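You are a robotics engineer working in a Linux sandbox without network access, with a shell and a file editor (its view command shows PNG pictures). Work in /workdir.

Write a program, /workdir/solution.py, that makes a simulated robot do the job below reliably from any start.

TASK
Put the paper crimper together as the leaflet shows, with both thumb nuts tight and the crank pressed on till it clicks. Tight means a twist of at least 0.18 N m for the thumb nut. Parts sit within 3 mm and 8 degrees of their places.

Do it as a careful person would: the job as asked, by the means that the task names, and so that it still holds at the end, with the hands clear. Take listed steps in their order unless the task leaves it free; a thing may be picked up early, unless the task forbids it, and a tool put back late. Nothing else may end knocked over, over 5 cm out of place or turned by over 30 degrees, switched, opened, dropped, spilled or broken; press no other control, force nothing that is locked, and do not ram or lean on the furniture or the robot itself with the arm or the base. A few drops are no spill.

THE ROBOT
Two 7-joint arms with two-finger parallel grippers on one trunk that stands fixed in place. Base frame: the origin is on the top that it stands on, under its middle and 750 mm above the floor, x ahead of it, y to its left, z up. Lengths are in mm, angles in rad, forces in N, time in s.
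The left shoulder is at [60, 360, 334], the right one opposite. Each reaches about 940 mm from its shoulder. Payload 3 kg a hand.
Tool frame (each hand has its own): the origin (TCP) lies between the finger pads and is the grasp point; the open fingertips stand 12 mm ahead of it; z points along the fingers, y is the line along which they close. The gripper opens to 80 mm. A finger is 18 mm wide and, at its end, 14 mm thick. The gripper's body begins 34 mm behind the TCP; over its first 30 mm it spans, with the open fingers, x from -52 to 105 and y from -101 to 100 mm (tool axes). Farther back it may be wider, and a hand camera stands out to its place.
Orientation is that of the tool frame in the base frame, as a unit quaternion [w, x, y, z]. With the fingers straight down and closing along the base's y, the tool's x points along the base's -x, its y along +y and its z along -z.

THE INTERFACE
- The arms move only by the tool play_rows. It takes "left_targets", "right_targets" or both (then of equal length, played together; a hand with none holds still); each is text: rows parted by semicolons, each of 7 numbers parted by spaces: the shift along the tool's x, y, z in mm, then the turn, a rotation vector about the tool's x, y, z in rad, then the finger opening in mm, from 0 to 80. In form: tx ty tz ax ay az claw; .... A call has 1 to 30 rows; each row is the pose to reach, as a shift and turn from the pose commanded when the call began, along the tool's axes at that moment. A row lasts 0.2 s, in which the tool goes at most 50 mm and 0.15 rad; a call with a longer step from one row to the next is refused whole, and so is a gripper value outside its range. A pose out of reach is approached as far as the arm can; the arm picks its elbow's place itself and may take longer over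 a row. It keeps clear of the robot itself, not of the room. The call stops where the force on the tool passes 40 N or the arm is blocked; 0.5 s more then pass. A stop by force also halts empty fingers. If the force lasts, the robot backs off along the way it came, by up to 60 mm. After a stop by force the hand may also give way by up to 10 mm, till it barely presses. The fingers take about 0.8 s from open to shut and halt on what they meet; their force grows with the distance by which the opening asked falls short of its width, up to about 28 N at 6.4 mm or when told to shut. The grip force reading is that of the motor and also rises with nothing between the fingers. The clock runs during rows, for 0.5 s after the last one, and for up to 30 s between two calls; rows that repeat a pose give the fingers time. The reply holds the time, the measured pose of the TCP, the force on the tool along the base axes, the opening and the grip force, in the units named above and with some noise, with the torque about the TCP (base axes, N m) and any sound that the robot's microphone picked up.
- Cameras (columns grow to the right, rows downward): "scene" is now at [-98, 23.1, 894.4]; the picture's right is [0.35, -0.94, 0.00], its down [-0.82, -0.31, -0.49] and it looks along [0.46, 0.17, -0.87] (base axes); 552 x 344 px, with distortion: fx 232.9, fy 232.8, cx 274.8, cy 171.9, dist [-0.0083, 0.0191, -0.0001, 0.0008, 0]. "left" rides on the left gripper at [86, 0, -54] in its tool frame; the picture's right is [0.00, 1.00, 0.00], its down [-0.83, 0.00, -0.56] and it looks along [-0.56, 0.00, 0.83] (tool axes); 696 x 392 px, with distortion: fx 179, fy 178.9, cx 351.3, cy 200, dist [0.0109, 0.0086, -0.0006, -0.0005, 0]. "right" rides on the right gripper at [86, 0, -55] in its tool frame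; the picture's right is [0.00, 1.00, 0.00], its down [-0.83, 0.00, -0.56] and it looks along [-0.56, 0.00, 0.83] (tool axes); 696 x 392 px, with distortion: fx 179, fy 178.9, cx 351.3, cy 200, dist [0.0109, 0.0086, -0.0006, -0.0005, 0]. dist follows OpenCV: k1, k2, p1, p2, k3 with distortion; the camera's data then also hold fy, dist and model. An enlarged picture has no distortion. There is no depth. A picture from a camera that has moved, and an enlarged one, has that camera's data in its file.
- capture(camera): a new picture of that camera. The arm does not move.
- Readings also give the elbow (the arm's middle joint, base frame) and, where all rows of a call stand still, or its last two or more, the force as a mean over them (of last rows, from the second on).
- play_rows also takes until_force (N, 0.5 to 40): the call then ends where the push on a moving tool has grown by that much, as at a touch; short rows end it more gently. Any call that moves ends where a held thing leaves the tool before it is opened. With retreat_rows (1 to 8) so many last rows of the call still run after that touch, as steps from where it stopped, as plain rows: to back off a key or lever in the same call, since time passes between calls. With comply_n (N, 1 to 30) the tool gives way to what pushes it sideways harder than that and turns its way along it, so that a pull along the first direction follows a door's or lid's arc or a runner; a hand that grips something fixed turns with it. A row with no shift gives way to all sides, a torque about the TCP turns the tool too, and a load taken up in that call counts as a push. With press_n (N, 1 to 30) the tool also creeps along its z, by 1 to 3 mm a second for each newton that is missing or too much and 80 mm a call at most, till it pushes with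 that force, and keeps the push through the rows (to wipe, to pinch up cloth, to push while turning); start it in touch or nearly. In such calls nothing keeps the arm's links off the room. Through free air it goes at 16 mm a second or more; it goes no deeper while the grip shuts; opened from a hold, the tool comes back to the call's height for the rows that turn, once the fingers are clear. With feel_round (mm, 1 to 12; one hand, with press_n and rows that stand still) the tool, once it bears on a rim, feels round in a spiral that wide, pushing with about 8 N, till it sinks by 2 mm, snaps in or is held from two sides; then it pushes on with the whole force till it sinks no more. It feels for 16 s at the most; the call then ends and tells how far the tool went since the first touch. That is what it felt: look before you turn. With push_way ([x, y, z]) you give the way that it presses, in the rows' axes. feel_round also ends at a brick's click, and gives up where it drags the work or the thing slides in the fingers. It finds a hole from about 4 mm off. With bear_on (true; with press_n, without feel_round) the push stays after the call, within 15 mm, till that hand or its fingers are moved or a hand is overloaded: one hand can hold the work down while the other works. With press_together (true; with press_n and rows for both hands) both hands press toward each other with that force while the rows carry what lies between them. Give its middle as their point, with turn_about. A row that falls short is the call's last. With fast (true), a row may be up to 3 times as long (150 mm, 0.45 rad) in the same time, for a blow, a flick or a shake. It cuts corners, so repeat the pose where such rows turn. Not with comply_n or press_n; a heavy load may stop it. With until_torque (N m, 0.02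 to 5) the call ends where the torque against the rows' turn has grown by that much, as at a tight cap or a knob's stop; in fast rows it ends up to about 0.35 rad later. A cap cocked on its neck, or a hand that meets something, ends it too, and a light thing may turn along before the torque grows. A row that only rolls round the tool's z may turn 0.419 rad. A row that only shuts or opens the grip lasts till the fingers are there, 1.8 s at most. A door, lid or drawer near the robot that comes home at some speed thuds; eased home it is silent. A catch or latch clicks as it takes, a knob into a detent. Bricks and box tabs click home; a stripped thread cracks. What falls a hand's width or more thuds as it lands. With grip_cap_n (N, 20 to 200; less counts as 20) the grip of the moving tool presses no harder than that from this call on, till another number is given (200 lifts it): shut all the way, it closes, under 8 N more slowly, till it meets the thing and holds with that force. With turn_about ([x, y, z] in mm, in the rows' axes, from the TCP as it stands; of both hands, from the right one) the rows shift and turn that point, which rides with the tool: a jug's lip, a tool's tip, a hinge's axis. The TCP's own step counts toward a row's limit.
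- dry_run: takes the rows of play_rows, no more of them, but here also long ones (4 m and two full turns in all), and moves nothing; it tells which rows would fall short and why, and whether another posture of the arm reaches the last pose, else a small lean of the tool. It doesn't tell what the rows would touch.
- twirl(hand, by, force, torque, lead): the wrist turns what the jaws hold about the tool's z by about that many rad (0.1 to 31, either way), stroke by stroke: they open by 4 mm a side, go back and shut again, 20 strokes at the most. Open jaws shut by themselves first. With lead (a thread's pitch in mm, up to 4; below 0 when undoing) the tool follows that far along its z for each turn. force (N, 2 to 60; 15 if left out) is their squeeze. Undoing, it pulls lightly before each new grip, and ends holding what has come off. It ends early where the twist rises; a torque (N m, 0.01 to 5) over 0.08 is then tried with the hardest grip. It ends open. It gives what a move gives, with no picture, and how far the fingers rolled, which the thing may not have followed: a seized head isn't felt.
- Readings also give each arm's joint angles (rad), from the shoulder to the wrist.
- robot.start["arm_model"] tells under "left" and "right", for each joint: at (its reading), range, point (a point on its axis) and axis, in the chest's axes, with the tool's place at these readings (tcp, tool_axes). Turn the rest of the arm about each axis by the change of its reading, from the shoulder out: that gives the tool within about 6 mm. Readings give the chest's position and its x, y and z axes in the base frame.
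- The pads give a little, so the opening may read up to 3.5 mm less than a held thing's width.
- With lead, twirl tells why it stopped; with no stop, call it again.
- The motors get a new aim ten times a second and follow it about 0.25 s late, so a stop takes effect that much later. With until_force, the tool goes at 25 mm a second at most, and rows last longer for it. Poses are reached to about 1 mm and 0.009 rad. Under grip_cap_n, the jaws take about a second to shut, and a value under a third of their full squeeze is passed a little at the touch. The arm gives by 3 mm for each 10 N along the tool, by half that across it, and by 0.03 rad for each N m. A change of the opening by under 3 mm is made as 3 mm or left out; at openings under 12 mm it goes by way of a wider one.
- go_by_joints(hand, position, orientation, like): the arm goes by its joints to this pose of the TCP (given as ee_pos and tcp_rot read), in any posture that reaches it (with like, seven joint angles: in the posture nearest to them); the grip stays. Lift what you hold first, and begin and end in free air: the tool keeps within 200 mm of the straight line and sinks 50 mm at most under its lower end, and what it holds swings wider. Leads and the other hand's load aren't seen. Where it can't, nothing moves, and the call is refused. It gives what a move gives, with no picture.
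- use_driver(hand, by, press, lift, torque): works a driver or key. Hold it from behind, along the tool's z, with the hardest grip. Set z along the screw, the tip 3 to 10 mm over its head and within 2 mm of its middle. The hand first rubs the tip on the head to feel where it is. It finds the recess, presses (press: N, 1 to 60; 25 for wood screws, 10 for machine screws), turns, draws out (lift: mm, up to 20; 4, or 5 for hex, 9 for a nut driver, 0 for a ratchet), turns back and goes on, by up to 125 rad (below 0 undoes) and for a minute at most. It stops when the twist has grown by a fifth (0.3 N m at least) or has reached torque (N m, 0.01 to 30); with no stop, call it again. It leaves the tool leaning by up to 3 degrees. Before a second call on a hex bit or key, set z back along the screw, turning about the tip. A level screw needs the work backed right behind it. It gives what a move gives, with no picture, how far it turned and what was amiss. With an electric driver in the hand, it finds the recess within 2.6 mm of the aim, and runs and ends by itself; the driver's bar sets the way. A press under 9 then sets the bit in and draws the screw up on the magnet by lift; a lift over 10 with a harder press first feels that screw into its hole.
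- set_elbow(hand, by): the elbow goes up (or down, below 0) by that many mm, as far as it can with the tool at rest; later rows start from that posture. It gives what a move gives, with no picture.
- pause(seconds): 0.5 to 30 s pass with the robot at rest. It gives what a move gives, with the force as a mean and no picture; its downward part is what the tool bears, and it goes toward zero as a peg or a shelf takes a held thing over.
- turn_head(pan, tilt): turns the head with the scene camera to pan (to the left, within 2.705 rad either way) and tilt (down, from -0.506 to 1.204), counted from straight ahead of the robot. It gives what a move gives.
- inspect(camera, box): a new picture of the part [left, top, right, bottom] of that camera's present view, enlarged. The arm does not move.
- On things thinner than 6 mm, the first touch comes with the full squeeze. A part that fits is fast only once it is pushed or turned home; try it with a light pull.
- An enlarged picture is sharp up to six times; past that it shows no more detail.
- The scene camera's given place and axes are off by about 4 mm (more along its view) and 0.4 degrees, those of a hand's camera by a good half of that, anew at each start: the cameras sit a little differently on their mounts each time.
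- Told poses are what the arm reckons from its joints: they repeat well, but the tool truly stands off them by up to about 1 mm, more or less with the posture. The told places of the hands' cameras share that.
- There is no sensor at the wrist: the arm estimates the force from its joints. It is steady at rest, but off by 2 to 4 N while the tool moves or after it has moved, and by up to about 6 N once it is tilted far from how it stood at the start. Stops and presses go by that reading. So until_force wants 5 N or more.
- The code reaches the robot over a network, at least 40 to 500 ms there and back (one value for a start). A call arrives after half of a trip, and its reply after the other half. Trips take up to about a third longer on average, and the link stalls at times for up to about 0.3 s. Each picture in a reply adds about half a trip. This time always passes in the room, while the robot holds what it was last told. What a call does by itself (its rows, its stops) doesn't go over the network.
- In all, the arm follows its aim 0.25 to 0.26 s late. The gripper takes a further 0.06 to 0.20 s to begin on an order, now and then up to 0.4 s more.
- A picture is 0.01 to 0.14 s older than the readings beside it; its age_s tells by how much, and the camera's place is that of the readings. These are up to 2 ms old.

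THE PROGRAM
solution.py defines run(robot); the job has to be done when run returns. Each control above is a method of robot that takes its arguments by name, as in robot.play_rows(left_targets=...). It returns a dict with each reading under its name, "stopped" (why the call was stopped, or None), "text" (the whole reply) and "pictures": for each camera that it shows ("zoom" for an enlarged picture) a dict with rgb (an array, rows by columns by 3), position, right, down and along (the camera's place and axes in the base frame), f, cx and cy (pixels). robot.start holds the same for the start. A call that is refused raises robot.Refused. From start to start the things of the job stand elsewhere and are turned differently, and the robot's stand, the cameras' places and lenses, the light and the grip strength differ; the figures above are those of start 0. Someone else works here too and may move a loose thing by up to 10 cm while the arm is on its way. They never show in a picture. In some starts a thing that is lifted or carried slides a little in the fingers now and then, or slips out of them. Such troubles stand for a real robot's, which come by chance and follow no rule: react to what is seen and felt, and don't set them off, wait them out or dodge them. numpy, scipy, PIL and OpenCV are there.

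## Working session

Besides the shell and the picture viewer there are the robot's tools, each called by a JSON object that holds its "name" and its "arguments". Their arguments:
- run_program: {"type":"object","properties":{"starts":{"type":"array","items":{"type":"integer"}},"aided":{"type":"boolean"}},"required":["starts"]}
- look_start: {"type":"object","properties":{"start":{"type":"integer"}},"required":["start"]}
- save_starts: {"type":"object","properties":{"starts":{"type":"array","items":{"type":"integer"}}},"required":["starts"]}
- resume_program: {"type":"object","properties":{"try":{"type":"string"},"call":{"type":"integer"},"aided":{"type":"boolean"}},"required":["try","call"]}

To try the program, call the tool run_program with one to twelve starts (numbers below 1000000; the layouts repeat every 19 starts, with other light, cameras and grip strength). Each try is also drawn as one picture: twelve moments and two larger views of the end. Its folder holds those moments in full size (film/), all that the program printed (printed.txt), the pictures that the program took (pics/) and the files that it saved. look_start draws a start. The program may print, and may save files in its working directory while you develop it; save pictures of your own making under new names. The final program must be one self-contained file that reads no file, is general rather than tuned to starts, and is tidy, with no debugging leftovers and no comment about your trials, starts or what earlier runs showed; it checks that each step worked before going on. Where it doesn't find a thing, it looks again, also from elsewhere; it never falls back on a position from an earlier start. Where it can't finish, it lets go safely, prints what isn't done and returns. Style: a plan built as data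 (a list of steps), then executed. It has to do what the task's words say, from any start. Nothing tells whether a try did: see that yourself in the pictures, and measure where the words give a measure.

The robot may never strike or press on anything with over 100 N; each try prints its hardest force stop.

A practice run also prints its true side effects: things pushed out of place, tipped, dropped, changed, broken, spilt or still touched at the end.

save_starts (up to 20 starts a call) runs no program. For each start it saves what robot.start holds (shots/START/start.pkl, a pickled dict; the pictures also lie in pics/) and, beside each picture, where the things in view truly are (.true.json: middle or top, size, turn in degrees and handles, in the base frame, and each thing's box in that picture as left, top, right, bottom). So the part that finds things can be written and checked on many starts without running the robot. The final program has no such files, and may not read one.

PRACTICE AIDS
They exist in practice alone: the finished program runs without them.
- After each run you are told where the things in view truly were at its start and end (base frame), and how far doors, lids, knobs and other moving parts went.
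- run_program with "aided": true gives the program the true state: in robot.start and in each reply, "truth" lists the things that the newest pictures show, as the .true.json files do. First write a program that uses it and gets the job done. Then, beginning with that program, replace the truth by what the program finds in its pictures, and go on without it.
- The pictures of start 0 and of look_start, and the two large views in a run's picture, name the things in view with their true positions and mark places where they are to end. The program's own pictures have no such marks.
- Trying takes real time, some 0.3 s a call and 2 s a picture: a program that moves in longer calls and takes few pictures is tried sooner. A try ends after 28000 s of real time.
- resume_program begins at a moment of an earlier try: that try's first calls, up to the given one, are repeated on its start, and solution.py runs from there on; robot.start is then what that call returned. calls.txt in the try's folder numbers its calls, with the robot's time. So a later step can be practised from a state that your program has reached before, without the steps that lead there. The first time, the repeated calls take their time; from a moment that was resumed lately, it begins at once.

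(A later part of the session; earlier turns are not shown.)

```bash
cd /workdir; ls; ls runs | tail -8; wc -l src/* dev/trace.py; ls runs/024_start0 runs/024_start1; cat runs/024_start0/trace.txt | cut -c1-220 | head -80
```

```text
__pycache__
dev
pics
runs
shots
solution.py
src
start0
018_start4
019_start4
020_start4
021_start4
022_start4
023_start4
024_start0
024_start1
   65 src/10_geometry.py
  210 src/20_shapes.py
  129 src/30_vision.py
  221 src/40_survey.py
  201 src/50_arm.py
  287 src/60_plan.py
  549 src/70_job.py
  113 dev/trace.py
 1775 total
runs/024_start0:
calls.txt
film
film.png
o001_survey.jpg
o001_survey.pkl
o002_base.jpg
o002_base.pkl
o003_survey.jpg
o003_survey.pkl
o004_base.jpg
o004_base.pkl
o005_survey.jpg
o005_survey.pkl
o006_base.jpg
o006_base.pkl
o007_survey.jpg
o007_survey.pkl
o008_base.jpg
o008_base.pkl
o009_survey.jpg
o009_survey.pkl
o010_base.jpg
o010_base.pkl
pics
printed.txt
solution.py
state_00.pkl
state_01.pkl
trace.txt

runs/024_start1:
calls.txt
film
film.png
o001_survey.jpg
o001_survey.pkl
o002_base.jpg
o002_base.pkl
o003_base.jpg
o003_base.pkl
o004_survey.jpg
o004_survey.pkl
o005_base.jpg
o005_base.pkl
o006_survey.jpg
o006_survey.pkl
o007_base.jpg
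o007_base.pkl
o008_survey.jpg
o008_survey.pkl
o009_base.jpg
o009_base.pkl
o010_survey.jpg
o010_survey.pkl
o011_base.jpg
o011_base.pkl
pics
printed.txt
solution.py
state_00.pkl
state_01.pkl
state_02.pkl
trace.txt
STEP 0 find the parts call 0 t 0
   1 t1 play left_ta=3 rows ..0 -0.13 -65.71 -0 -0 -0 80 -> l [526.0, 336.2, 343.1] F [0.4, -0.9, -0.5] Tz 0.01 w 79.9 
   2 t4 go_b like=[-0.9, -0.6, 0.0, 2.42, 0.0, 1.32, 0.0] positio=[290.37, 650.2, 419.95] -> l [289.6, 650.1, 419.8] F [-1.1, -0.1, 1.5] Tz -0.07 w 79.9 
   3 t6 go_b like=[-2.3, -0.6, 0.0, 2.42, 0.0, 1.32, 0.0] positio=[-186.82, 636.34, 419.95] -> l [-186.9, 636.4, 419.7] F [0.2, 0.2, 0.1] Tz -0.03 w 79.9 
   4 t8 play right_t=3 rows ..0 0 -66.3 0 0 0 80 -> r [694.3, -360.0, 343.5] F [0.7, -1.5, -0.5] Tz 0.06 w 79.9 
   5 t10 go_b like=[-0.9, -0.6, 0.0, 2.42, 0.0, 1.32, 0.0] positio=[290.25, -650.18, 419.95] -> r [290.0, -650.2, 420.2] F [1.4, -2.6, 0.5] Tz -0.02 w 79.9 
   6 t13 go_b like=[-2.3, -0.6, 0.0, 2.42, 0.0, 1.32, 0.0] positio=[-186.83, -636.22, 419.95] -> r [-187.1, -636.0, 420.0] F [-1.8, -2.5, -0.1] Tz 0.05 w 79.9 
   7 t14 turn pan=0.0 tilt=1.15 -> r [-187.0, -636.2, 419.9] F [-1.7, -2.4, 0.6] Tz 0.04 w 79.9 
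   8 capture 
 STOCK o001_survey missing []
      base [254.4   89.26  -0.74] lean 0.3 yaw -89.8 mid [254.5  89.1  37.1] TRUE [254.0, 84.0, 38.0] yaw -89.0 tilt 0
      leaflet [399.76 105.69   1.84] lean 63.0 yaw -90.9 
      fittings board [ 263.36 -108.99   -0.09] lean 0.3 yaw -90.4 
      roller board [266.78 299.29   0.01] lean 0.1 yaw -90.4 
      bridge [312.22 300.55  17.86] lean 0.7 yaw 89.4 mid [312.2 300.6  21.9] TRUE [310.0, 295.0, 22.0] yaw -90.0 tilt 0
      drive roller [181.36 267.14   5.93] lean 0.8 yaw -5.2 mid [181.  266.9  37.5] TRUE [179.0, 261.0, 38.0] yaw -5.0 tilt 0
      idler roller [188.18 387.24   4.33] lean 0.5 yaw -47.3 mid [188.3 387.1  28.4] TRUE [185.0, 380.0, 30.0] yaw -47.0 tilt 0
      crank [302.76 -79.3   15.99] lean 93.7 yaw -111.8 mid [274.2 -86.3  14.9] TRUE [275.0, -92.0, 15.0] yaw -111.0 tilt 90
      thumb nut [330.33 -35.78   5.7 ] lean 3.0 yaw 0.0 mid [330.7 -35.8  12.7] TRUE [332.0, -41.0, 13.0] yaw 94.0 tilt 0
      sleeve [220.27 -64.03   5.45] lean 5.4 yaw 0.1 mid [222.  -64.7  24.9] TRUE [224.0, -71.0, 26.0] yaw -101.0 tilt 0
      thumb nut [ 278.71 -185.48    5.67] lean 2.3 yaw 0.0 mid [ 278.8 -185.7   12.7] TRUE [281.0, -192.0, 13.0] yaw 120.0 tilt 0
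      sleeve [208.28 -25.68   5.5 ] lean 6.4 yaw -0.2 mid [210.1 -24.5  24.9] TRUE [212.0, -29.0, 26.0] yaw 135.0 tilt 0
STEP 1 calibrate the left camera call 14 t 14.5
   15 t24 go_b like=[-0.6, -0.6, 0.0, 2.42, 0.0, 1.32, 0.0] positio=[365.84, 569.16, 419.95] -> l [365.8, 568.8, 419.4] F [-1.2, 0.2, 1.1] Tz 0.04 w 79.9 
   16 t26 play left_ta=2 rows ..0 0 0 0 0 0 70 -> l [365.7, 569.1, 420.4] F [-0.8, -0.2, -0.2] Tz -0.02 w 70.0 
   17 t29 go_b like=[1.02, 0.09, -0.06, 2.56, -0.03, 0.84, -0.05] positio=[275.78, 52.24, 116.72] -> l [275.6, 51.9, 116.9] F [-0.6, 0.8, -0.9] Tz -0.06 w 70.0 
   18 t30 play left_ta=1 rows ..0 0 -0 -0 -0 0 70 -> l [275.4, 52.1, 117.1] F [-0.3, 0.2, -0.6] Tz -0.07 w 70.0 
   20 t31 play left_ta=4 rows ..0 0 0 0 -0 1.31 70 -> l [276.1, 52.0, 116.7] F [-0.9, 0.9, -0.5] Tz 0.04 w 70.0 
   22 t33 play left_ta=4 rows ..-0 0 0 0 0 1.31 70 -> l [276.0, 52.3, 116.6] F [-1.3, -0.3, 0.2] Tz -0.09 w 70.0 
 LOCATE o002_base False [254.4   89.26  -0.74] lean 0.3 yaw -89.8 moved [0. 0. 0.] sup 0.12 mid [254.5  89.1  37.1] TRUE [254.0, 84.0, 38.0] yaw -89.0 tilt 0  0.5s
 SETBACK the base is not where it was seen
   25 t35 play left_ta=3 rows ..0 0 -25 0 -0 -0 70 -> l [279.5, 45.2, 140.0] F [-0.1, -0.3, -0.3] Tz -0.11 w 70.0 
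   26 t36 go_b like=[0.8, -0.25, 0.18, 2.53, -0.04, 0.91, -2.66] positio=[307.35, 16.03, 260.79] -> l [307.1, 16.0, 261.0] F [-0.4, -0.6, 2.3] Tz -0.11 w 70.0 
   27 t41 go_b like=[-0.9, -0.6, 0.0, 2.42, 0.0, 1.32, 0.0] positio=[290.37, 650.2, 419.95] -> l [290.1, 650.4, 420.4] F [1.4, -0.2, 2.2] Tz 0.01 w 70.0 
   28 t44 go_b like=[-2.3, -0.6, 0.0, 2.42, 0.0, 1.32, 0.0] positio=[-186.82, 636.34, 419.95] -> l [-187.3, 636.6, 420.1] F [-0.3, 0.6, 1.3] Tz -0.07 w 70.0 
   29 t45 turn pan=0.0 tilt=1.15 -> l [-187.3, 636.5, 420.1] F [-0.5, 0.8, 1.4] Tz -0.06 w 70.0 
   30 capture 
 STOCK o003_survey missing []
      base [254.4   89.26  -0.74] lean 0.3 yaw -89.9 mid [254.5  89.1  37.1] TRUE [254.0, 84.0, 38.0] yaw -89.0 tilt 0
      leaflet [399.76 105.68   1.84] lean 63.0 yaw -90.9 
      fittings board [ 263.36 -108.99   -0.1 ] lean 0.3 yaw -90.4 
      roller board [266.81 299.29   0.01] lean 0.1 yaw -90.4 
      bridge [312.22 300.54  17.86] lean 0.7 yaw 89.4 mid [312.2 300.6  21.9] TRUE [310.0, 295.0, 22.0] yaw -90.0 tilt 0
      drive roller [181.38 267.1    5.93] lean 0.8 yaw -5.2 mid [181.  266.9  37.5] TRUE [179.0, 261.0, 38.0] yaw -5.0 tilt 0
      idler roller [188.76 386.53   4.44] lean 0.9 yaw -176.2 mid [188.5 386.8  28.5] TRUE [185.0, 380.0, 30.0] yaw -47.0 tilt 0
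      crank [302.72 -79.28  16.11] lean 93.8 yaw -111.7 mid [274.2 -86.3  14.9] TRUE [275.0, -92.0, 15.0] yaw -111.0 tilt 90
      thumb nut [330.33 -35.74   5.7 ] lean 3.1 yaw 0.0 mid [330.7 -35.8  12.7] TRUE [332.0, -41.0, 13.0] yaw 94.0 tilt 0
      sleeve [210.01 -24.54   5.39] lean 3.3 yaw -0.0 mid [211.  -24.   24.9] TRUE [212.0, -29.0, 26.0] yaw 135.0 tilt 0
      thumb nut [ 278.73 -185.45    5.67] lean 2.4 yaw 0.0 mid [ 278.8 -185.7   12.7] TRUE [281.0, -192.0, 13.0] yaw 120.0 tilt 0
      sleeve [220.26 -64.02   5.45] lean 5.4 yaw 0.1 mid [222.  -64.7  24.9] TRUE [224.0, -71.0, 26.0] yaw -101.0 tilt 0
   37 t54 go_b like=[-0.6, -0.6, 0.0, 2.42, 0.0, 1.32, 0.0] positio=[365.84, 569.16, 419.95] -> l [366.3, 568.5, 419.5] F [-1.0, -0.4, 1.2] Tz 0.03 w 70.0 
   38 t58 go_b like=[1.02, 0.09, -0.06, 2.56, -0.03, 0.84, -0.05] positio=[275.78, 52.24, 116.72] -> l [275.3, 52.5, 116.8] F [0.6, -0.8, 1.0] Tz -0.06 w 70.0 
   39 t59 play left_ta=1 rows ..0 0 -0 0 0 -0 70 -> l [275.5, 52.5, 117.1] F [0.5, -0.8, 1.0] Tz -0.06 w 70.0 
   41 t60 play left_ta=4 rows ..0 0 0 0 -0 1.31 70 -> l [275.9, 52.1, 116.4] F [-0.5, -1.1, 0.5] Tz -0.18 w 70.0 
   43 t62 play left_ta=4 rows ..0 0 0 -0 -0 1.31 70 -> l [275.8, 52.4, 116.5] F [-1.2, -1.2, 1.6] Tz -0.05 w 70.0 
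 LOCATE o004_base False [254.4   89.26  -0.74] lean 0.3 yaw -89.9 moved [0. 0. 0.] sup 0.13 mid [254.5  89.1  37.1] TRUE [254.0, 84.0, 38.0] yaw -89.0 tilt 0  0.5s
 SETBACK the base is not where it was seen
   46 t64 play left_ta=3 rows ..-0 0 -25 0 -0 -0 70 -> l [279.5, 44.9, 140.3] F [-0.4, 0.0, -0.5] Tz -0.18 w 70.0 
   47 t65 go_b like=[0.82, -0.25, 0.15, 2.53, -0.04, 0.91, -2.66] positio=[306.8, 14.87, 262.22] -> l [306.5, 15.0, 262.5] F [0.5, 0.0, 1.1] Tz -0.01 w 70.0 
   48 t70 go_b like=[-0.9, -0.6, 0.0, 2.42, 0.0, 1.32, 0.0] positio=[290.37, 650.2, 419.95] -> l [290.7, 650.1, 419.9] F [0.6, -1.9, -0.9] Tz -0.03 w 70.0 
   49 t73 go_b like=[-2.3, -0.6, 0.0, 2.42, 0.0, 1.32, 0.0] positio=[-186.82, 636.34, 419.95] -> l [-187.1, 635.7, 420.0] F [0.6, 0.0, 0.9] Tz -0.01 w 70.0 
   50 t74 turn pan=0.0 tilt=1.15 -> l [-186.9, 636.1, 420.2] F [0.6, 0.1, 0.8] Tz -0.02 w 70.0 
   51 capture 
 STOCK o005_survey missing []
      base [254.4   89.26  -0.74] lean 0.3 yaw -89.8 mid [254.5  89.1  37.1] TRUE [254.0, 84.0, 38.0] yaw -89.0 tilt 0
      leaflet [399.76 105.69   1.84] lean 63.0 yaw -90.9 
      fittings board [ 263.36 -108.99   -0.1 ] lean 0.3 yaw -90.4 
      roller board [266.79 299.3    0.01] lean 0.1 yaw -90.4 
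      bridge [312.22 300.55  17.86] lean 0.7 yaw 89.4 mid [312.2 300.6  21.9] TRUE [310.0, 295.0, 22.0] yaw -90.0 tilt 0
      drive roller [181.36 267.11   5.93] lean 0.8 yaw -5.2 mid [181.  266.9  37.5] TRUE [179.0, 261.0, 38.0] yaw -5.0 tilt 0
      idler roller [188.84 386.58   4.44] lean 0.9 yaw -176.3 mid [188.5 386.8  28.5] TRUE [185.0, 380.0, 30.0] yaw -47.0 tilt 0
      crank [302.73 -79.3   16.07] lean 93.7 yaw -111.7 mid [274.2 -86.4  14.9] TRUE [275.0, -92.0, 15.0] yaw -111.0 tilt 90
      thumb nut [330.33 -35.77   5.7 ] lean 3.0 yaw 0.0 mid [330.7 -35.8  12.7] TRUE [332.0, -41.0, 13.0] yaw 94.0 tilt 0
      sleeve [220.3  -63.91   5.45] lean 5.4 yaw 0.1 mid [222.  -64.7  24.9] TRUE [224.0, -71.0, 26.0] yaw -101.0 tilt 0
      thumb nut [ 278.72 -185.44    5.67] lean 2.5 yaw 0.0 mid [ 278.8 -185.7   12.7] TRUE [281.0, -192.0, 13.0] yaw 120.0 tilt 0
      sleeve [208.42 -25.65   5.49] lean 6.2 yaw -0.2 mid [210.2 -24.5  24.9] TRUE [212.0, -29.0, 26.0] yaw 135.0 tilt 0
   58 t84 go_b like=[-0.6, -0.6, 0.0, 2.42, 0.0, 1.32, 0.0] positio=[365.84, 569.16, 419.95] -> l [366.1, 569.7, 419.6] F [0.3, 1.7, 0.5] Tz 0.11 w 70.0 
   59 t87 go_b like=[1.02, 0.09, -0.06, 2.56, -0.03, 0.84, -0.05] positio=[275.78, 52.23, 116.72] -> l [275.7, 52.5, 116.7] F [1.4, -1.2, 1.2] Tz -0.02 w 70.0 
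   60 t88 play left_ta=1 rows ..0 0 -0 -0 0 -0 70 -> l [275.9, 52.5, 116.9] F [1.3, -1.2, 1.2] Tz -0.02 w 70.0 
   62 t90 play left_ta=4 rows ..-0 0 0 0 -0 1.31 70 -> l [276.0, 52.5, 116.6] F [-1.4, 0.6, 2.1] Tz 0.01 w 70.0 
```

```bash
cd /workdir; cat src/10_geometry.py src/20_shapes.py src/30_vision.py
```

```text
"""Puts the paper crimper together with a two-armed robot.

The scene camera finds the parts by colour and outline; the hands' cameras then measure them
and the base from close by. Every grasp is chosen by reach and clearance, every insertion is
guarded by force, and every step is checked. PLAN, at the end, lists the steps.
"""
from collections import namedtuple
from functools import lru_cache
from itertools import product

import cv2
import numpy as np
from numpy.linalg import inv, norm
from scipy.spatial.distance import cdist
from scipy.spatial.transform import Rotation

UP = np.array([0.0, 0.0, 1.0])


# ---------------------------------------------------------------- poses (4 x 4, mm)

def pose(position=(0, 0, 0), rotation=np.eye(3)):
    T = np.eye(4)
    T[:3, :3], T[:3, 3] = rotation, position
    return T


def shift(x=0.0, y=0.0, z=0.0):
    return pose((x, y, z))


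def turn(axis, degrees):
    return pose(rotation=Rotation.from_euler(axis, degrees, degrees=True).as_matrix())


def twist(v):
    return pose(v[:3], Rotation.from_rotvec(v[3:]).as_matrix())


def untwist(T):
    return np.r_[T[:3, 3], Rotation.from_matrix(T[:3, :3]).as_rotvec()]


def carry(T, points):
    return np.asarray(points, float) @ T[:3, :3].T + T[:3, 3]


def heading(T):
    """Direction of the x axis seen from above, in degrees."""
    return np.degrees(np.arctan2(T[1, 0], T[0, 0]))


def lean(T):
    """Angle of the z axis from the vertical, in degrees."""
    return np.degrees(np.arccos(np.clip(T[2, 2], -1, 1)))


def wrap(angle, period=360.0):
    return (angle + period / 2) % period - period / 2


def downward(position, yaw, pitch=0.0):
    """Tool pose with the fingers down; a positive pitch raises the hand's camera."""
    return pose(position) @ turn('z', yaw) @ turn('y', 180 + pitch)


# ---------------------------------------------------------------- shapes of the things

def ring(x, y, z, radius, count=32):
    """Outline samples: rows of a point and the tangent there."""
    a = np.arange(count) * 2 * np.pi / count
    c, s, o = np.cos(a), np.sin(a), np.zeros(count)
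    return np.c_[x + radius * c, y + radius * s, z + o, -s, c, o]


def line(a, b, count, spare=0.08):
    a, b = np.array(a, float), np.array(b, float)
    along = np.linspace(spare, 1 - spare, count)[:, None]
    return np.c_[a + along * (b - a), np.tile((b - a) / norm(b - a), (count, 1))]


def polygon(corners, z, count, spare=0.08):
    return np.vstack([line([*a, z], [*b, z], count, spare)
                      for a, b in zip(corners, np.roll(corners, -1, 0))])


def rectangle(x0, x1, y0, y1, z, count):
    return polygon(np.array([[x0, y0], [x1, y0], [x1, y1], [x0, y1]]), z, count)


def span(a, b, pitch):
    return np.linspace(a, b, int(np.ceil(abs(b - a) / pitch)) + 1)


def hulls(rods=(), boxes=()):
    """Points that span each of the convex pieces."""
    pieces = [np.vstack([ring(x, y, z, radius, 16)[:, :3] for z in ends])
              for x, y, radius, *ends in rods]
    return pieces + [np.array(list(product(box[:2], box[2:4], box[4:]))) for box in boxes]


class Shape:
    """A rigid thing: its visible edges, and its bulk as upright rods and boxes.

    A rod is (x, y, radius, foot, top), a box (x0, x1, y0, y1, z0, z1).
    The sides of the rods in `smooth` show as straight edges.
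    """

    def __init__(self, edges, rods=(), boxes=(), smooth=()):
        self.edges = np.vstack(edges)
        self.rods, self.boxes, self.smooth = list(rods), list(boxes), list(smooth)
        self.hulls = hulls(self.rods, self.boxes)
        skin = [self.edges[:, :3]]
        for x, y, radius, foot, top in self.rods:
            skin += [ring(x, y, z, radius, int(radius * 1.5) + 4)[:, :3] for z in span(foot, top, 7)]
        for x0, x1, y0, y1, z0, z1 in self.boxes:
            count = int(max(x1 - x0, y1 - y0) / 6) + 2
            skin += [rectangle(x0, x1, y0, y1, z, count)[:, :3] for z in (z0, z1)]
            skin.append([(x, y, z1) for x in span(x0, x1, 13) for y in span(y0, y1, 13)])
        self.skin = np.vstack(skin)
        self.middle = (self.skin.min(0) + self.skin.max(0)) / 2
        self.radius = norm(self.skin - self.middle, axis=1).max()

    def outline(self, eye):
        rows = [self.edges]
        for x, y, radius, foot, top in self.smooth:
            bearing = np.arctan2(eye[1] - y, eye[0] - x)
            half = np.arccos(min(radius / np.hypot(eye[0] - x, eye[1] - y), 1))
            for a in (bearing - half, bearing + half):
                at = x + radius * np.cos(a), y + radius * np.sin(a)
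                rows.append(line([*at, foot], [*at, top], min(int((top - foot) / 2) + 2, 14)))
        return np.vstack(rows)

    def hides(self, eye, points, grow):
        """Which points lie behind the bulk, grown by so many mm, seen from the eye."""
        ray = points - eye
        ray[np.abs(ray) < 1e-9] = 1e-9
        hidden = np.zeros(len(points), bool)
        for x, y, radius, foot, top in self.rods:
            off = eye[:2] - (x, y)
            a, b = (ray[:, :2] ** 2).sum(1), ray[:, :2] @ off
            root = np.sqrt(np.maximum(b * b - a * (off @ off - (radius + grow) ** 2), 0))
            ends = (np.array([[foot - grow], [top + grow]]) - eye[2]) / ray[:, 2]
            enter = np.maximum((-b - root) / a, ends.min(0))
            leave = np.minimum((-b + root) / a, ends.max(0))
            hidden |= (enter < leave) & (enter < 1) & (leave > 0)
        for box in self.boxes:
            low = (np.array(box[0::2]) - grow - eye) / ray
            high = (np.array(box[1::2]) + grow - eye) / ray
            enter, leave = np.minimum(low, high).max(1), np.maximum(low, high).min(1)
            hidden |= (enter < leave) & (enter < 1) & (leave > 0)
        return hidden


TEETH = 14
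TOOTH = 360 / TEETH
PLATE_TOP, PIN_TOP, POST_TOP = 15.5, 35.0, 75.0
PIN_X, POST_X = 21.3, 65.0


def base_shape(straight_edges=True):
    """The x axis points from the white pin to the pink one."""
    edges, rods = [], []
    for side in (-1, 1):
        edges += [ring(side * PIN_X, 0, PLATE_TOP + 0.05, 16.75, 40),
                  ring(side * PIN_X, 0, PLATE_TOP + 0.6, 8, 20),
                  ring(side * PIN_X, 0, PIN_TOP, 3, 20), ring(side * POST_X, 0, POST_TOP, 3, 32)]
        rods += [(side * PIN_X, 0, 4, PLATE_TOP + 1, PIN_TOP - 1),
                 (side * POST_X, 0, 4, PLATE_TOP + 1, POST_TOP - 1)]
    if straight_edges:
        edges += [rectangle(-82.1, 82.1, -42.2, 42.2, PLATE_TOP - 0.1, 16),
                  rectangle(-82.4, 82.4, -42.4, 42.4, 0.6, 16)]
    plate = (-82.1, 82.1, -42.2, 42.2, 0.6, PLATE_TOP - 0.1)
    return Shape(edges, rods, [plate], rods if straight_edges else ())


def roller_shape(height):
    """A tooth points along x."""
    corners = np.array([(r * np.cos(a + w / r), r * np.sin(a + w / r))
                        for a in np.radians(TOOTH * np.arange(TEETH))
                        for r, w in ((17.4, -2.7), (24, -1.05), (24, 1.05), (17.4, 2.7))])
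    shaft = (0, 0, 4, 37, height - 1)
    edges = [polygon(corners, 36, 2, 0.3), polygon(corners, 0, 2, 0.3), ring(0, 0, height, 2.8, 16)]
    return Shape(edges, [(0, 0, 22.5, 0.5, 35), (0, 0, 17.4, 0, 36), shaft], smooth=[shaft])


def sleeve_shape():
    body = (0, 0, 9, 0.8, 38.2)
    edges = [ring(0, 0, 0.8, 9), ring(0, 0, 38.2, 9), ring(0, 0, 0.6, 4.45, 20),
             ring(0, 0, 38.4, 4.45, 20)]
    return Shape(edges, [body], smooth=[body])


def bridge_shape():
    edges = [rectangle(-77.8, 77.8, -13.9, 13.9, z, 14) for z in (0.1, 7.9)]
    edges += [ring(x, 0, z, 4.7, 20) for x in (-POST_X, -PIN_X, PIN_X, POST_X) for z in (0.1, 7.9)]
    return Shape(edges, boxes=[(-77.8, 77.8, -13.9, 13.9, 0.1, 7.9)])


def nut_shape():
    wheel, boss = (0, 0, 13.9, 5.3, 13.8), (0, 0, 8, 0.2, 5.3)
    edges = [ring(0, 0, 13.8, 13.9, 48), ring(0, 0, 5.3, 13.9, 48), ring(0, 0, 0.2, 8, 24),
             ring(0, 0, 13.8, 4.3, 20), ring(0, 0, 0.2, 4.3, 20)]
    return Shape(edges, [wheel, boss], smooth=[wheel])


def crank_shape():
    """The hub stands on the origin, the arm runs along x to the knob."""
    hub, knob = (0, 0, 9, 0.5, 25.3), (35.2, 0, 8, 32, 46)
    edges = [ring(0, 0, 0.3, 8.8), ring(0, 0, 14, 9), ring(0, 0, 25.7, 8.6),
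             ring(35.2, 0, 47.6, 7.1)]
    for z in (18.7, 25.2):
        edges += [line([10, y, z], [41.5, y, z], 10) for y in (-5.3, 5.3)]
        edges.append(line([41.9, -5, z], [41.9, 5, z], 3))
    return Shape(edges, [hub, knob, (35.2, 0, 5, 25.5, 32), (35.2, 0, 7.1, 46, 47.6)],
                 [(0, 41.9, -5.3, 5.3, 18.7, 25.2)], [hub, knob])


def board_shape(pegs, blocks):
    edges = [rectangle(-90, 90, -100, 100, 5.8, 24)]
    edges += [ring(x, y, top, radius, 12) for x, y, radius, _, top in pegs]
    edges += [rectangle(*block[:4], block[5], 2) for block in blocks]
    return Shape(edges, pegs, [(-90, 90, -100, 100, 0, 5.8)] + blocks, pegs)


def leaflet_shape():
    """The sheet, with y running up from the middle of its foot."""
    return Shape([rectangle(-210, 210, 0, 297, 0, 60)], boxes=[(-210, 210, 0, 297, -4, 0)])


PAD_BACK, PAD_TIP, PAD_HALF = -5.0, 13.5, 9.0


@lru_cache(maxsize=None)
def finger_shape(opening):
    """The fingers and the gripper's body in the tool frame; the edges are those of the pads."""
    edges, boxes = [], [(-22, 22, -101, 101, -100, -34)]
    for side in (-1, 1):
        inner, outer = side * (opening / 2 + 1.5), side * (opening / 2 + 9.75)
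        edges += [line([x, inner, z], [x, outer, z], 8, 0.15)
                  for x, z in ((8.85, PAD_BACK), (-8.85, PAD_BACK), (8.7, PAD_BACK + 15.5))]
        edges.append(line([8.85, outer, PAD_BACK], [8.7, outer, PAD_BACK + 15.5], 12))
        for near, far, z0, z1 in ((0, 14, PAD_BACK, PAD_TIP), (8, 21, -16, PAD_BACK),
                                  (14, 28, -34, -14)):
            ys = sorted(side * (opening / 2 + y) for y in (near, far))
            boxes.append((-8.7, 8.7, *ys, z0, z1))
    return Shape(edges, boxes=boxes)


@lru_cache(maxsize=None)
def hand_shape(opening):
    """The fingers and the body, with the plug on one side of it and the camera on the other."""
    fingers = finger_shape(opening)
    return Shape([fingers.edges], boxes=fingers.boxes + [(-52, -20, -20, 20, -100, -48),
                                                         (20, 106, -35, 35, -100, -42)])


BASE_CIRCLES = base_shape(straight_edges=False)
SHAPES = {
    'base': base_shape(),
    'idler roller': roller_shape(48.2),
    'drive roller': roller_shape(63.2),
    'sleeve': sleeve_shape(),
    'bridge': bridge_shape(),
    'thumb nut': nut_shape(),
    'crank': crank_shape(),
    'leaflet': leaflet_shape(),
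    'roller board': board_shape(
        [(x, -50.5, 3.4, 6, 21) for x in (-48, 48)],
        [(x - 4, x + 4, y, y + 7, 6, 22) for x in (-40, 40) for y in (23, 60)]),
    'fittings board': board_shape(
        [(-50, -70, 3.2, 6, 22), (35, -70, 3.2, 6, 22), (-50, -3, 2.9, 6, 15),
         (35, -3, 2.9, 6, 15), (-35, 65, 3, 6, 18)], [(-5, 3, 59, 71, 6, 24)]),
}


# ---------------------------------------------------------------- fitting shapes to pictures

def camera_pose(picture):
    """The camera's x runs to the right, its y down and its z along the view."""
    axes = np.c_[picture['right'], picture['down'], picture['along']]
    return pose(picture['position'], Rotation.from_matrix(axes).as_matrix())


class View:
    """An undistorted picture, the pose of its camera, and what screens things from it."""

    def __init__(self, picture, offset=(0, 0, 0), mount_error=np.eye(4)):
        self.told = pose(offset) @ camera_pose(picture)
        self.pose = self.told @ mount_error
        self.f, self.centre = picture['f'], np.array([picture['cx'], picture['cy']])
        self.rgb = picture['rgb']
        self.size = np.array(self.rgb.shape[1::-1])
        lab = cv2.cvtColor(self.rgb.astype(np.float32) / 255, cv2.COLOR_RGB2Lab)
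        self.lab = cv2.GaussianBlur(lab, (0, 0), 0.9) * np.float32([1, 1.3, 1.3])
        self.screens = []

    def project(self, points):
        d = (points - self.pose[:3, 3]) @ self.pose[:3, :3]
        return self.f * d[..., :2] / np.maximum(d[..., 2:], 1) + self.centre

    def holds(self, pixels):
        return ((pixels > 3) & (pixels < self.size - 4)).all(-1)

    def seen(self, shape, T, around=()):
        """The outline points of a shape that show in the picture, their pixels and normals."""
        eye = self.pose[:3, 3]
        own = carry(inv(T), eye)
        rows = shape.outline(own)
        rows = rows[~shape.hides(own, rows[:, :3], -0.15)]
        points = carry(T, rows[:, :3])
        pixels = self.project(points)
        shown = self.holds(pixels)
        for other, place in [*around, *self.screens]:
            back = inv(place)
            shown &= ~other.hides(carry(back, eye), carry(back, points), 0.6)
        along = self.project(points + 0.05 * rows[:, 3:] @ T[:3, :3].T) - pixels
        normals = along[:, ::-1] * [-1, 1] / np.maximum(norm(along, axis=1), 1e-9)[:, None]
        return points[shown], pixels[shown], normals[shown]

    def nearest_edges(self, pixels, normals, reach):
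        """Signed distance in pixels along each normal to the likeliest edge, and its contrast."""
        steps = np.arange(-np.ceil(reach) - 2, np.ceil(reach) + 3)
        rungs = pixels[:, None] + steps[:, None] * normals[:, None]
        aside = normals[:, None, ::-1] * [1, -1]
        profile = sum(sample(self.lab, rungs + k * aside) for k in (-1.2, 0, 1.2)) / 3
        slope = norm(profile[:, 2:] - profile[:, :-2], axis=2) / 2
        before, at, after = slope[:, :-2], slope[:, 1:-1], slope[:, 2:]
        merit = (at >= before) * (at >= after) * np.sqrt(at) * np.exp(-(steps[2:-2] / reach) ** 2)
        best = np.arange(len(pixels)), merit.argmax(1)
        a, b, c = before[best], at[best], after[best]
        found = merit[best] > 0
        fine = found * 0.5 * (a - c) / np.minimum(a - 2 * b + c, -1e-6)
        return steps[2:-2][best[1]] + fine, b * found

    def misfit(self, shape, T, around, reach):
        """For each outline point: its place, its pull in mm, the pull's direction and weight."""
        points, pixels, normals = self.seen(shape, T, around)
        if not len(points):
            return points, np.zeros(0), points, np.zeros(0)
        scale = self.f / ((points - self.pose[:3, 3]) @ self.pose[:3, 2])
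        reach = max(reach, 1.5 / scale.mean())
        off, contrast = self.nearest_edges(pixels, normals, min(reach * scale.mean(), 60))
        ways = np.c_[normals, -(normals * (pixels - self.centre)).sum(1) / self.f]
        pull = off / scale
        weight = np.clip((contrast - 0.6) / 1.6, 0, 1) / (1 + (2.5 * pull / reach) ** 2)
        return points, pull, ways @ self.pose[:3, :3].T, weight


def sample(image, pixels):
    pixels = pixels.astype(np.float32)
    return cv2.remap(image, pixels[..., 0], pixels[..., 1], cv2.INTER_LINEAR,
                     borderMode=cv2.BORDER_REPLICATE)


def lever(points, ways, frame):
    """How far each point moves along its way for a small twist of the frame."""
    R = frame[:3, :3]
    return np.c_[ways @ R, np.cross(points - frame[:3, 3], ways) @ R]


def fit(views, shape, T, slack, around=(), reach=3.0, axes=np.eye(3)):
    """Pulls the shape's outline onto the edges in the views.

    `slack` tells how far T may be off: along the axes in mm, then about them in degrees.
    """
    stiffness = (0.6 / (np.array(slack) * [1, 1, 1, *np.radians([1, 1, 1])])) ** 2
    frame = pose(carry(T, shape.middle), axes)
    start, moved = inv(frame) @ T, np.zeros(6)
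    for reach in np.geomspace(reach, 0.5, 8):
        A, b = np.diag(stiffness), -stiffness * moved
        for view in views:
            points, pull, ways, weight = view.misfit(shape, T, around, reach)
            J = lever(points, ways, frame @ pose(moved[:3]))
            A, b = A + J.T @ (J * weight[:, None]), b + J.T @ (weight * pull)
        step = np.linalg.solve(A, b)
        moved = untwist(pose(moved[:3] + step[:3], (twist(step) @ twist(moved))[:3, :3]))
        T = frame @ twist(moved) @ start
    return T


def support(views, shape, T, around=()):
    """The share of the shape's outline that lies on edges in the views."""
    weights = [view.misfit(shape, T, around, 0.9)[3] for view in views]
    return sum(w.sum() for w in weights) / max(sum(len(w) for w in weights), 25)


def fit_mount(base_views, base, pad_view, pads):
    """How a hand's camera truly sits, from views of the base and of the hand's own pads."""
    error = np.eye(4)
    stiffness = np.r_[1e-3, 1e-3, 0.3, 2e3, 2e3, 1e-3, [0.1] * 3, [2e4] * 3]
    for reach in np.geomspace(4, 0.5, 14):
        A, b = np.diag(stiffness), np.zeros(12)
        b[6:] = -stiffness[6:] * untwist(error)
        marks = SHAPES['base'] if reach > 1.5 else BASE_CIRCLES
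        subjects = [(view, marks, base, 1) for view in base_views] + [(pad_view, *pads, 0)]
        for view, shape, T, loose in subjects:
            view.pose = view.told @ error
            points, pull, ways, weight = view.misfit(shape, T, (), reach)
            J = np.c_[loose * lever(points, ways, base), -lever(points, ways, view.pose)]
            A, b = A + J.T @ (J * weight[:, None]), b + J.T @ (weight * pull)
        step = np.linalg.solve(A, b)
        base, error = base @ twist(step[:6]), error @ twist(step[6:])
    return error, base
```

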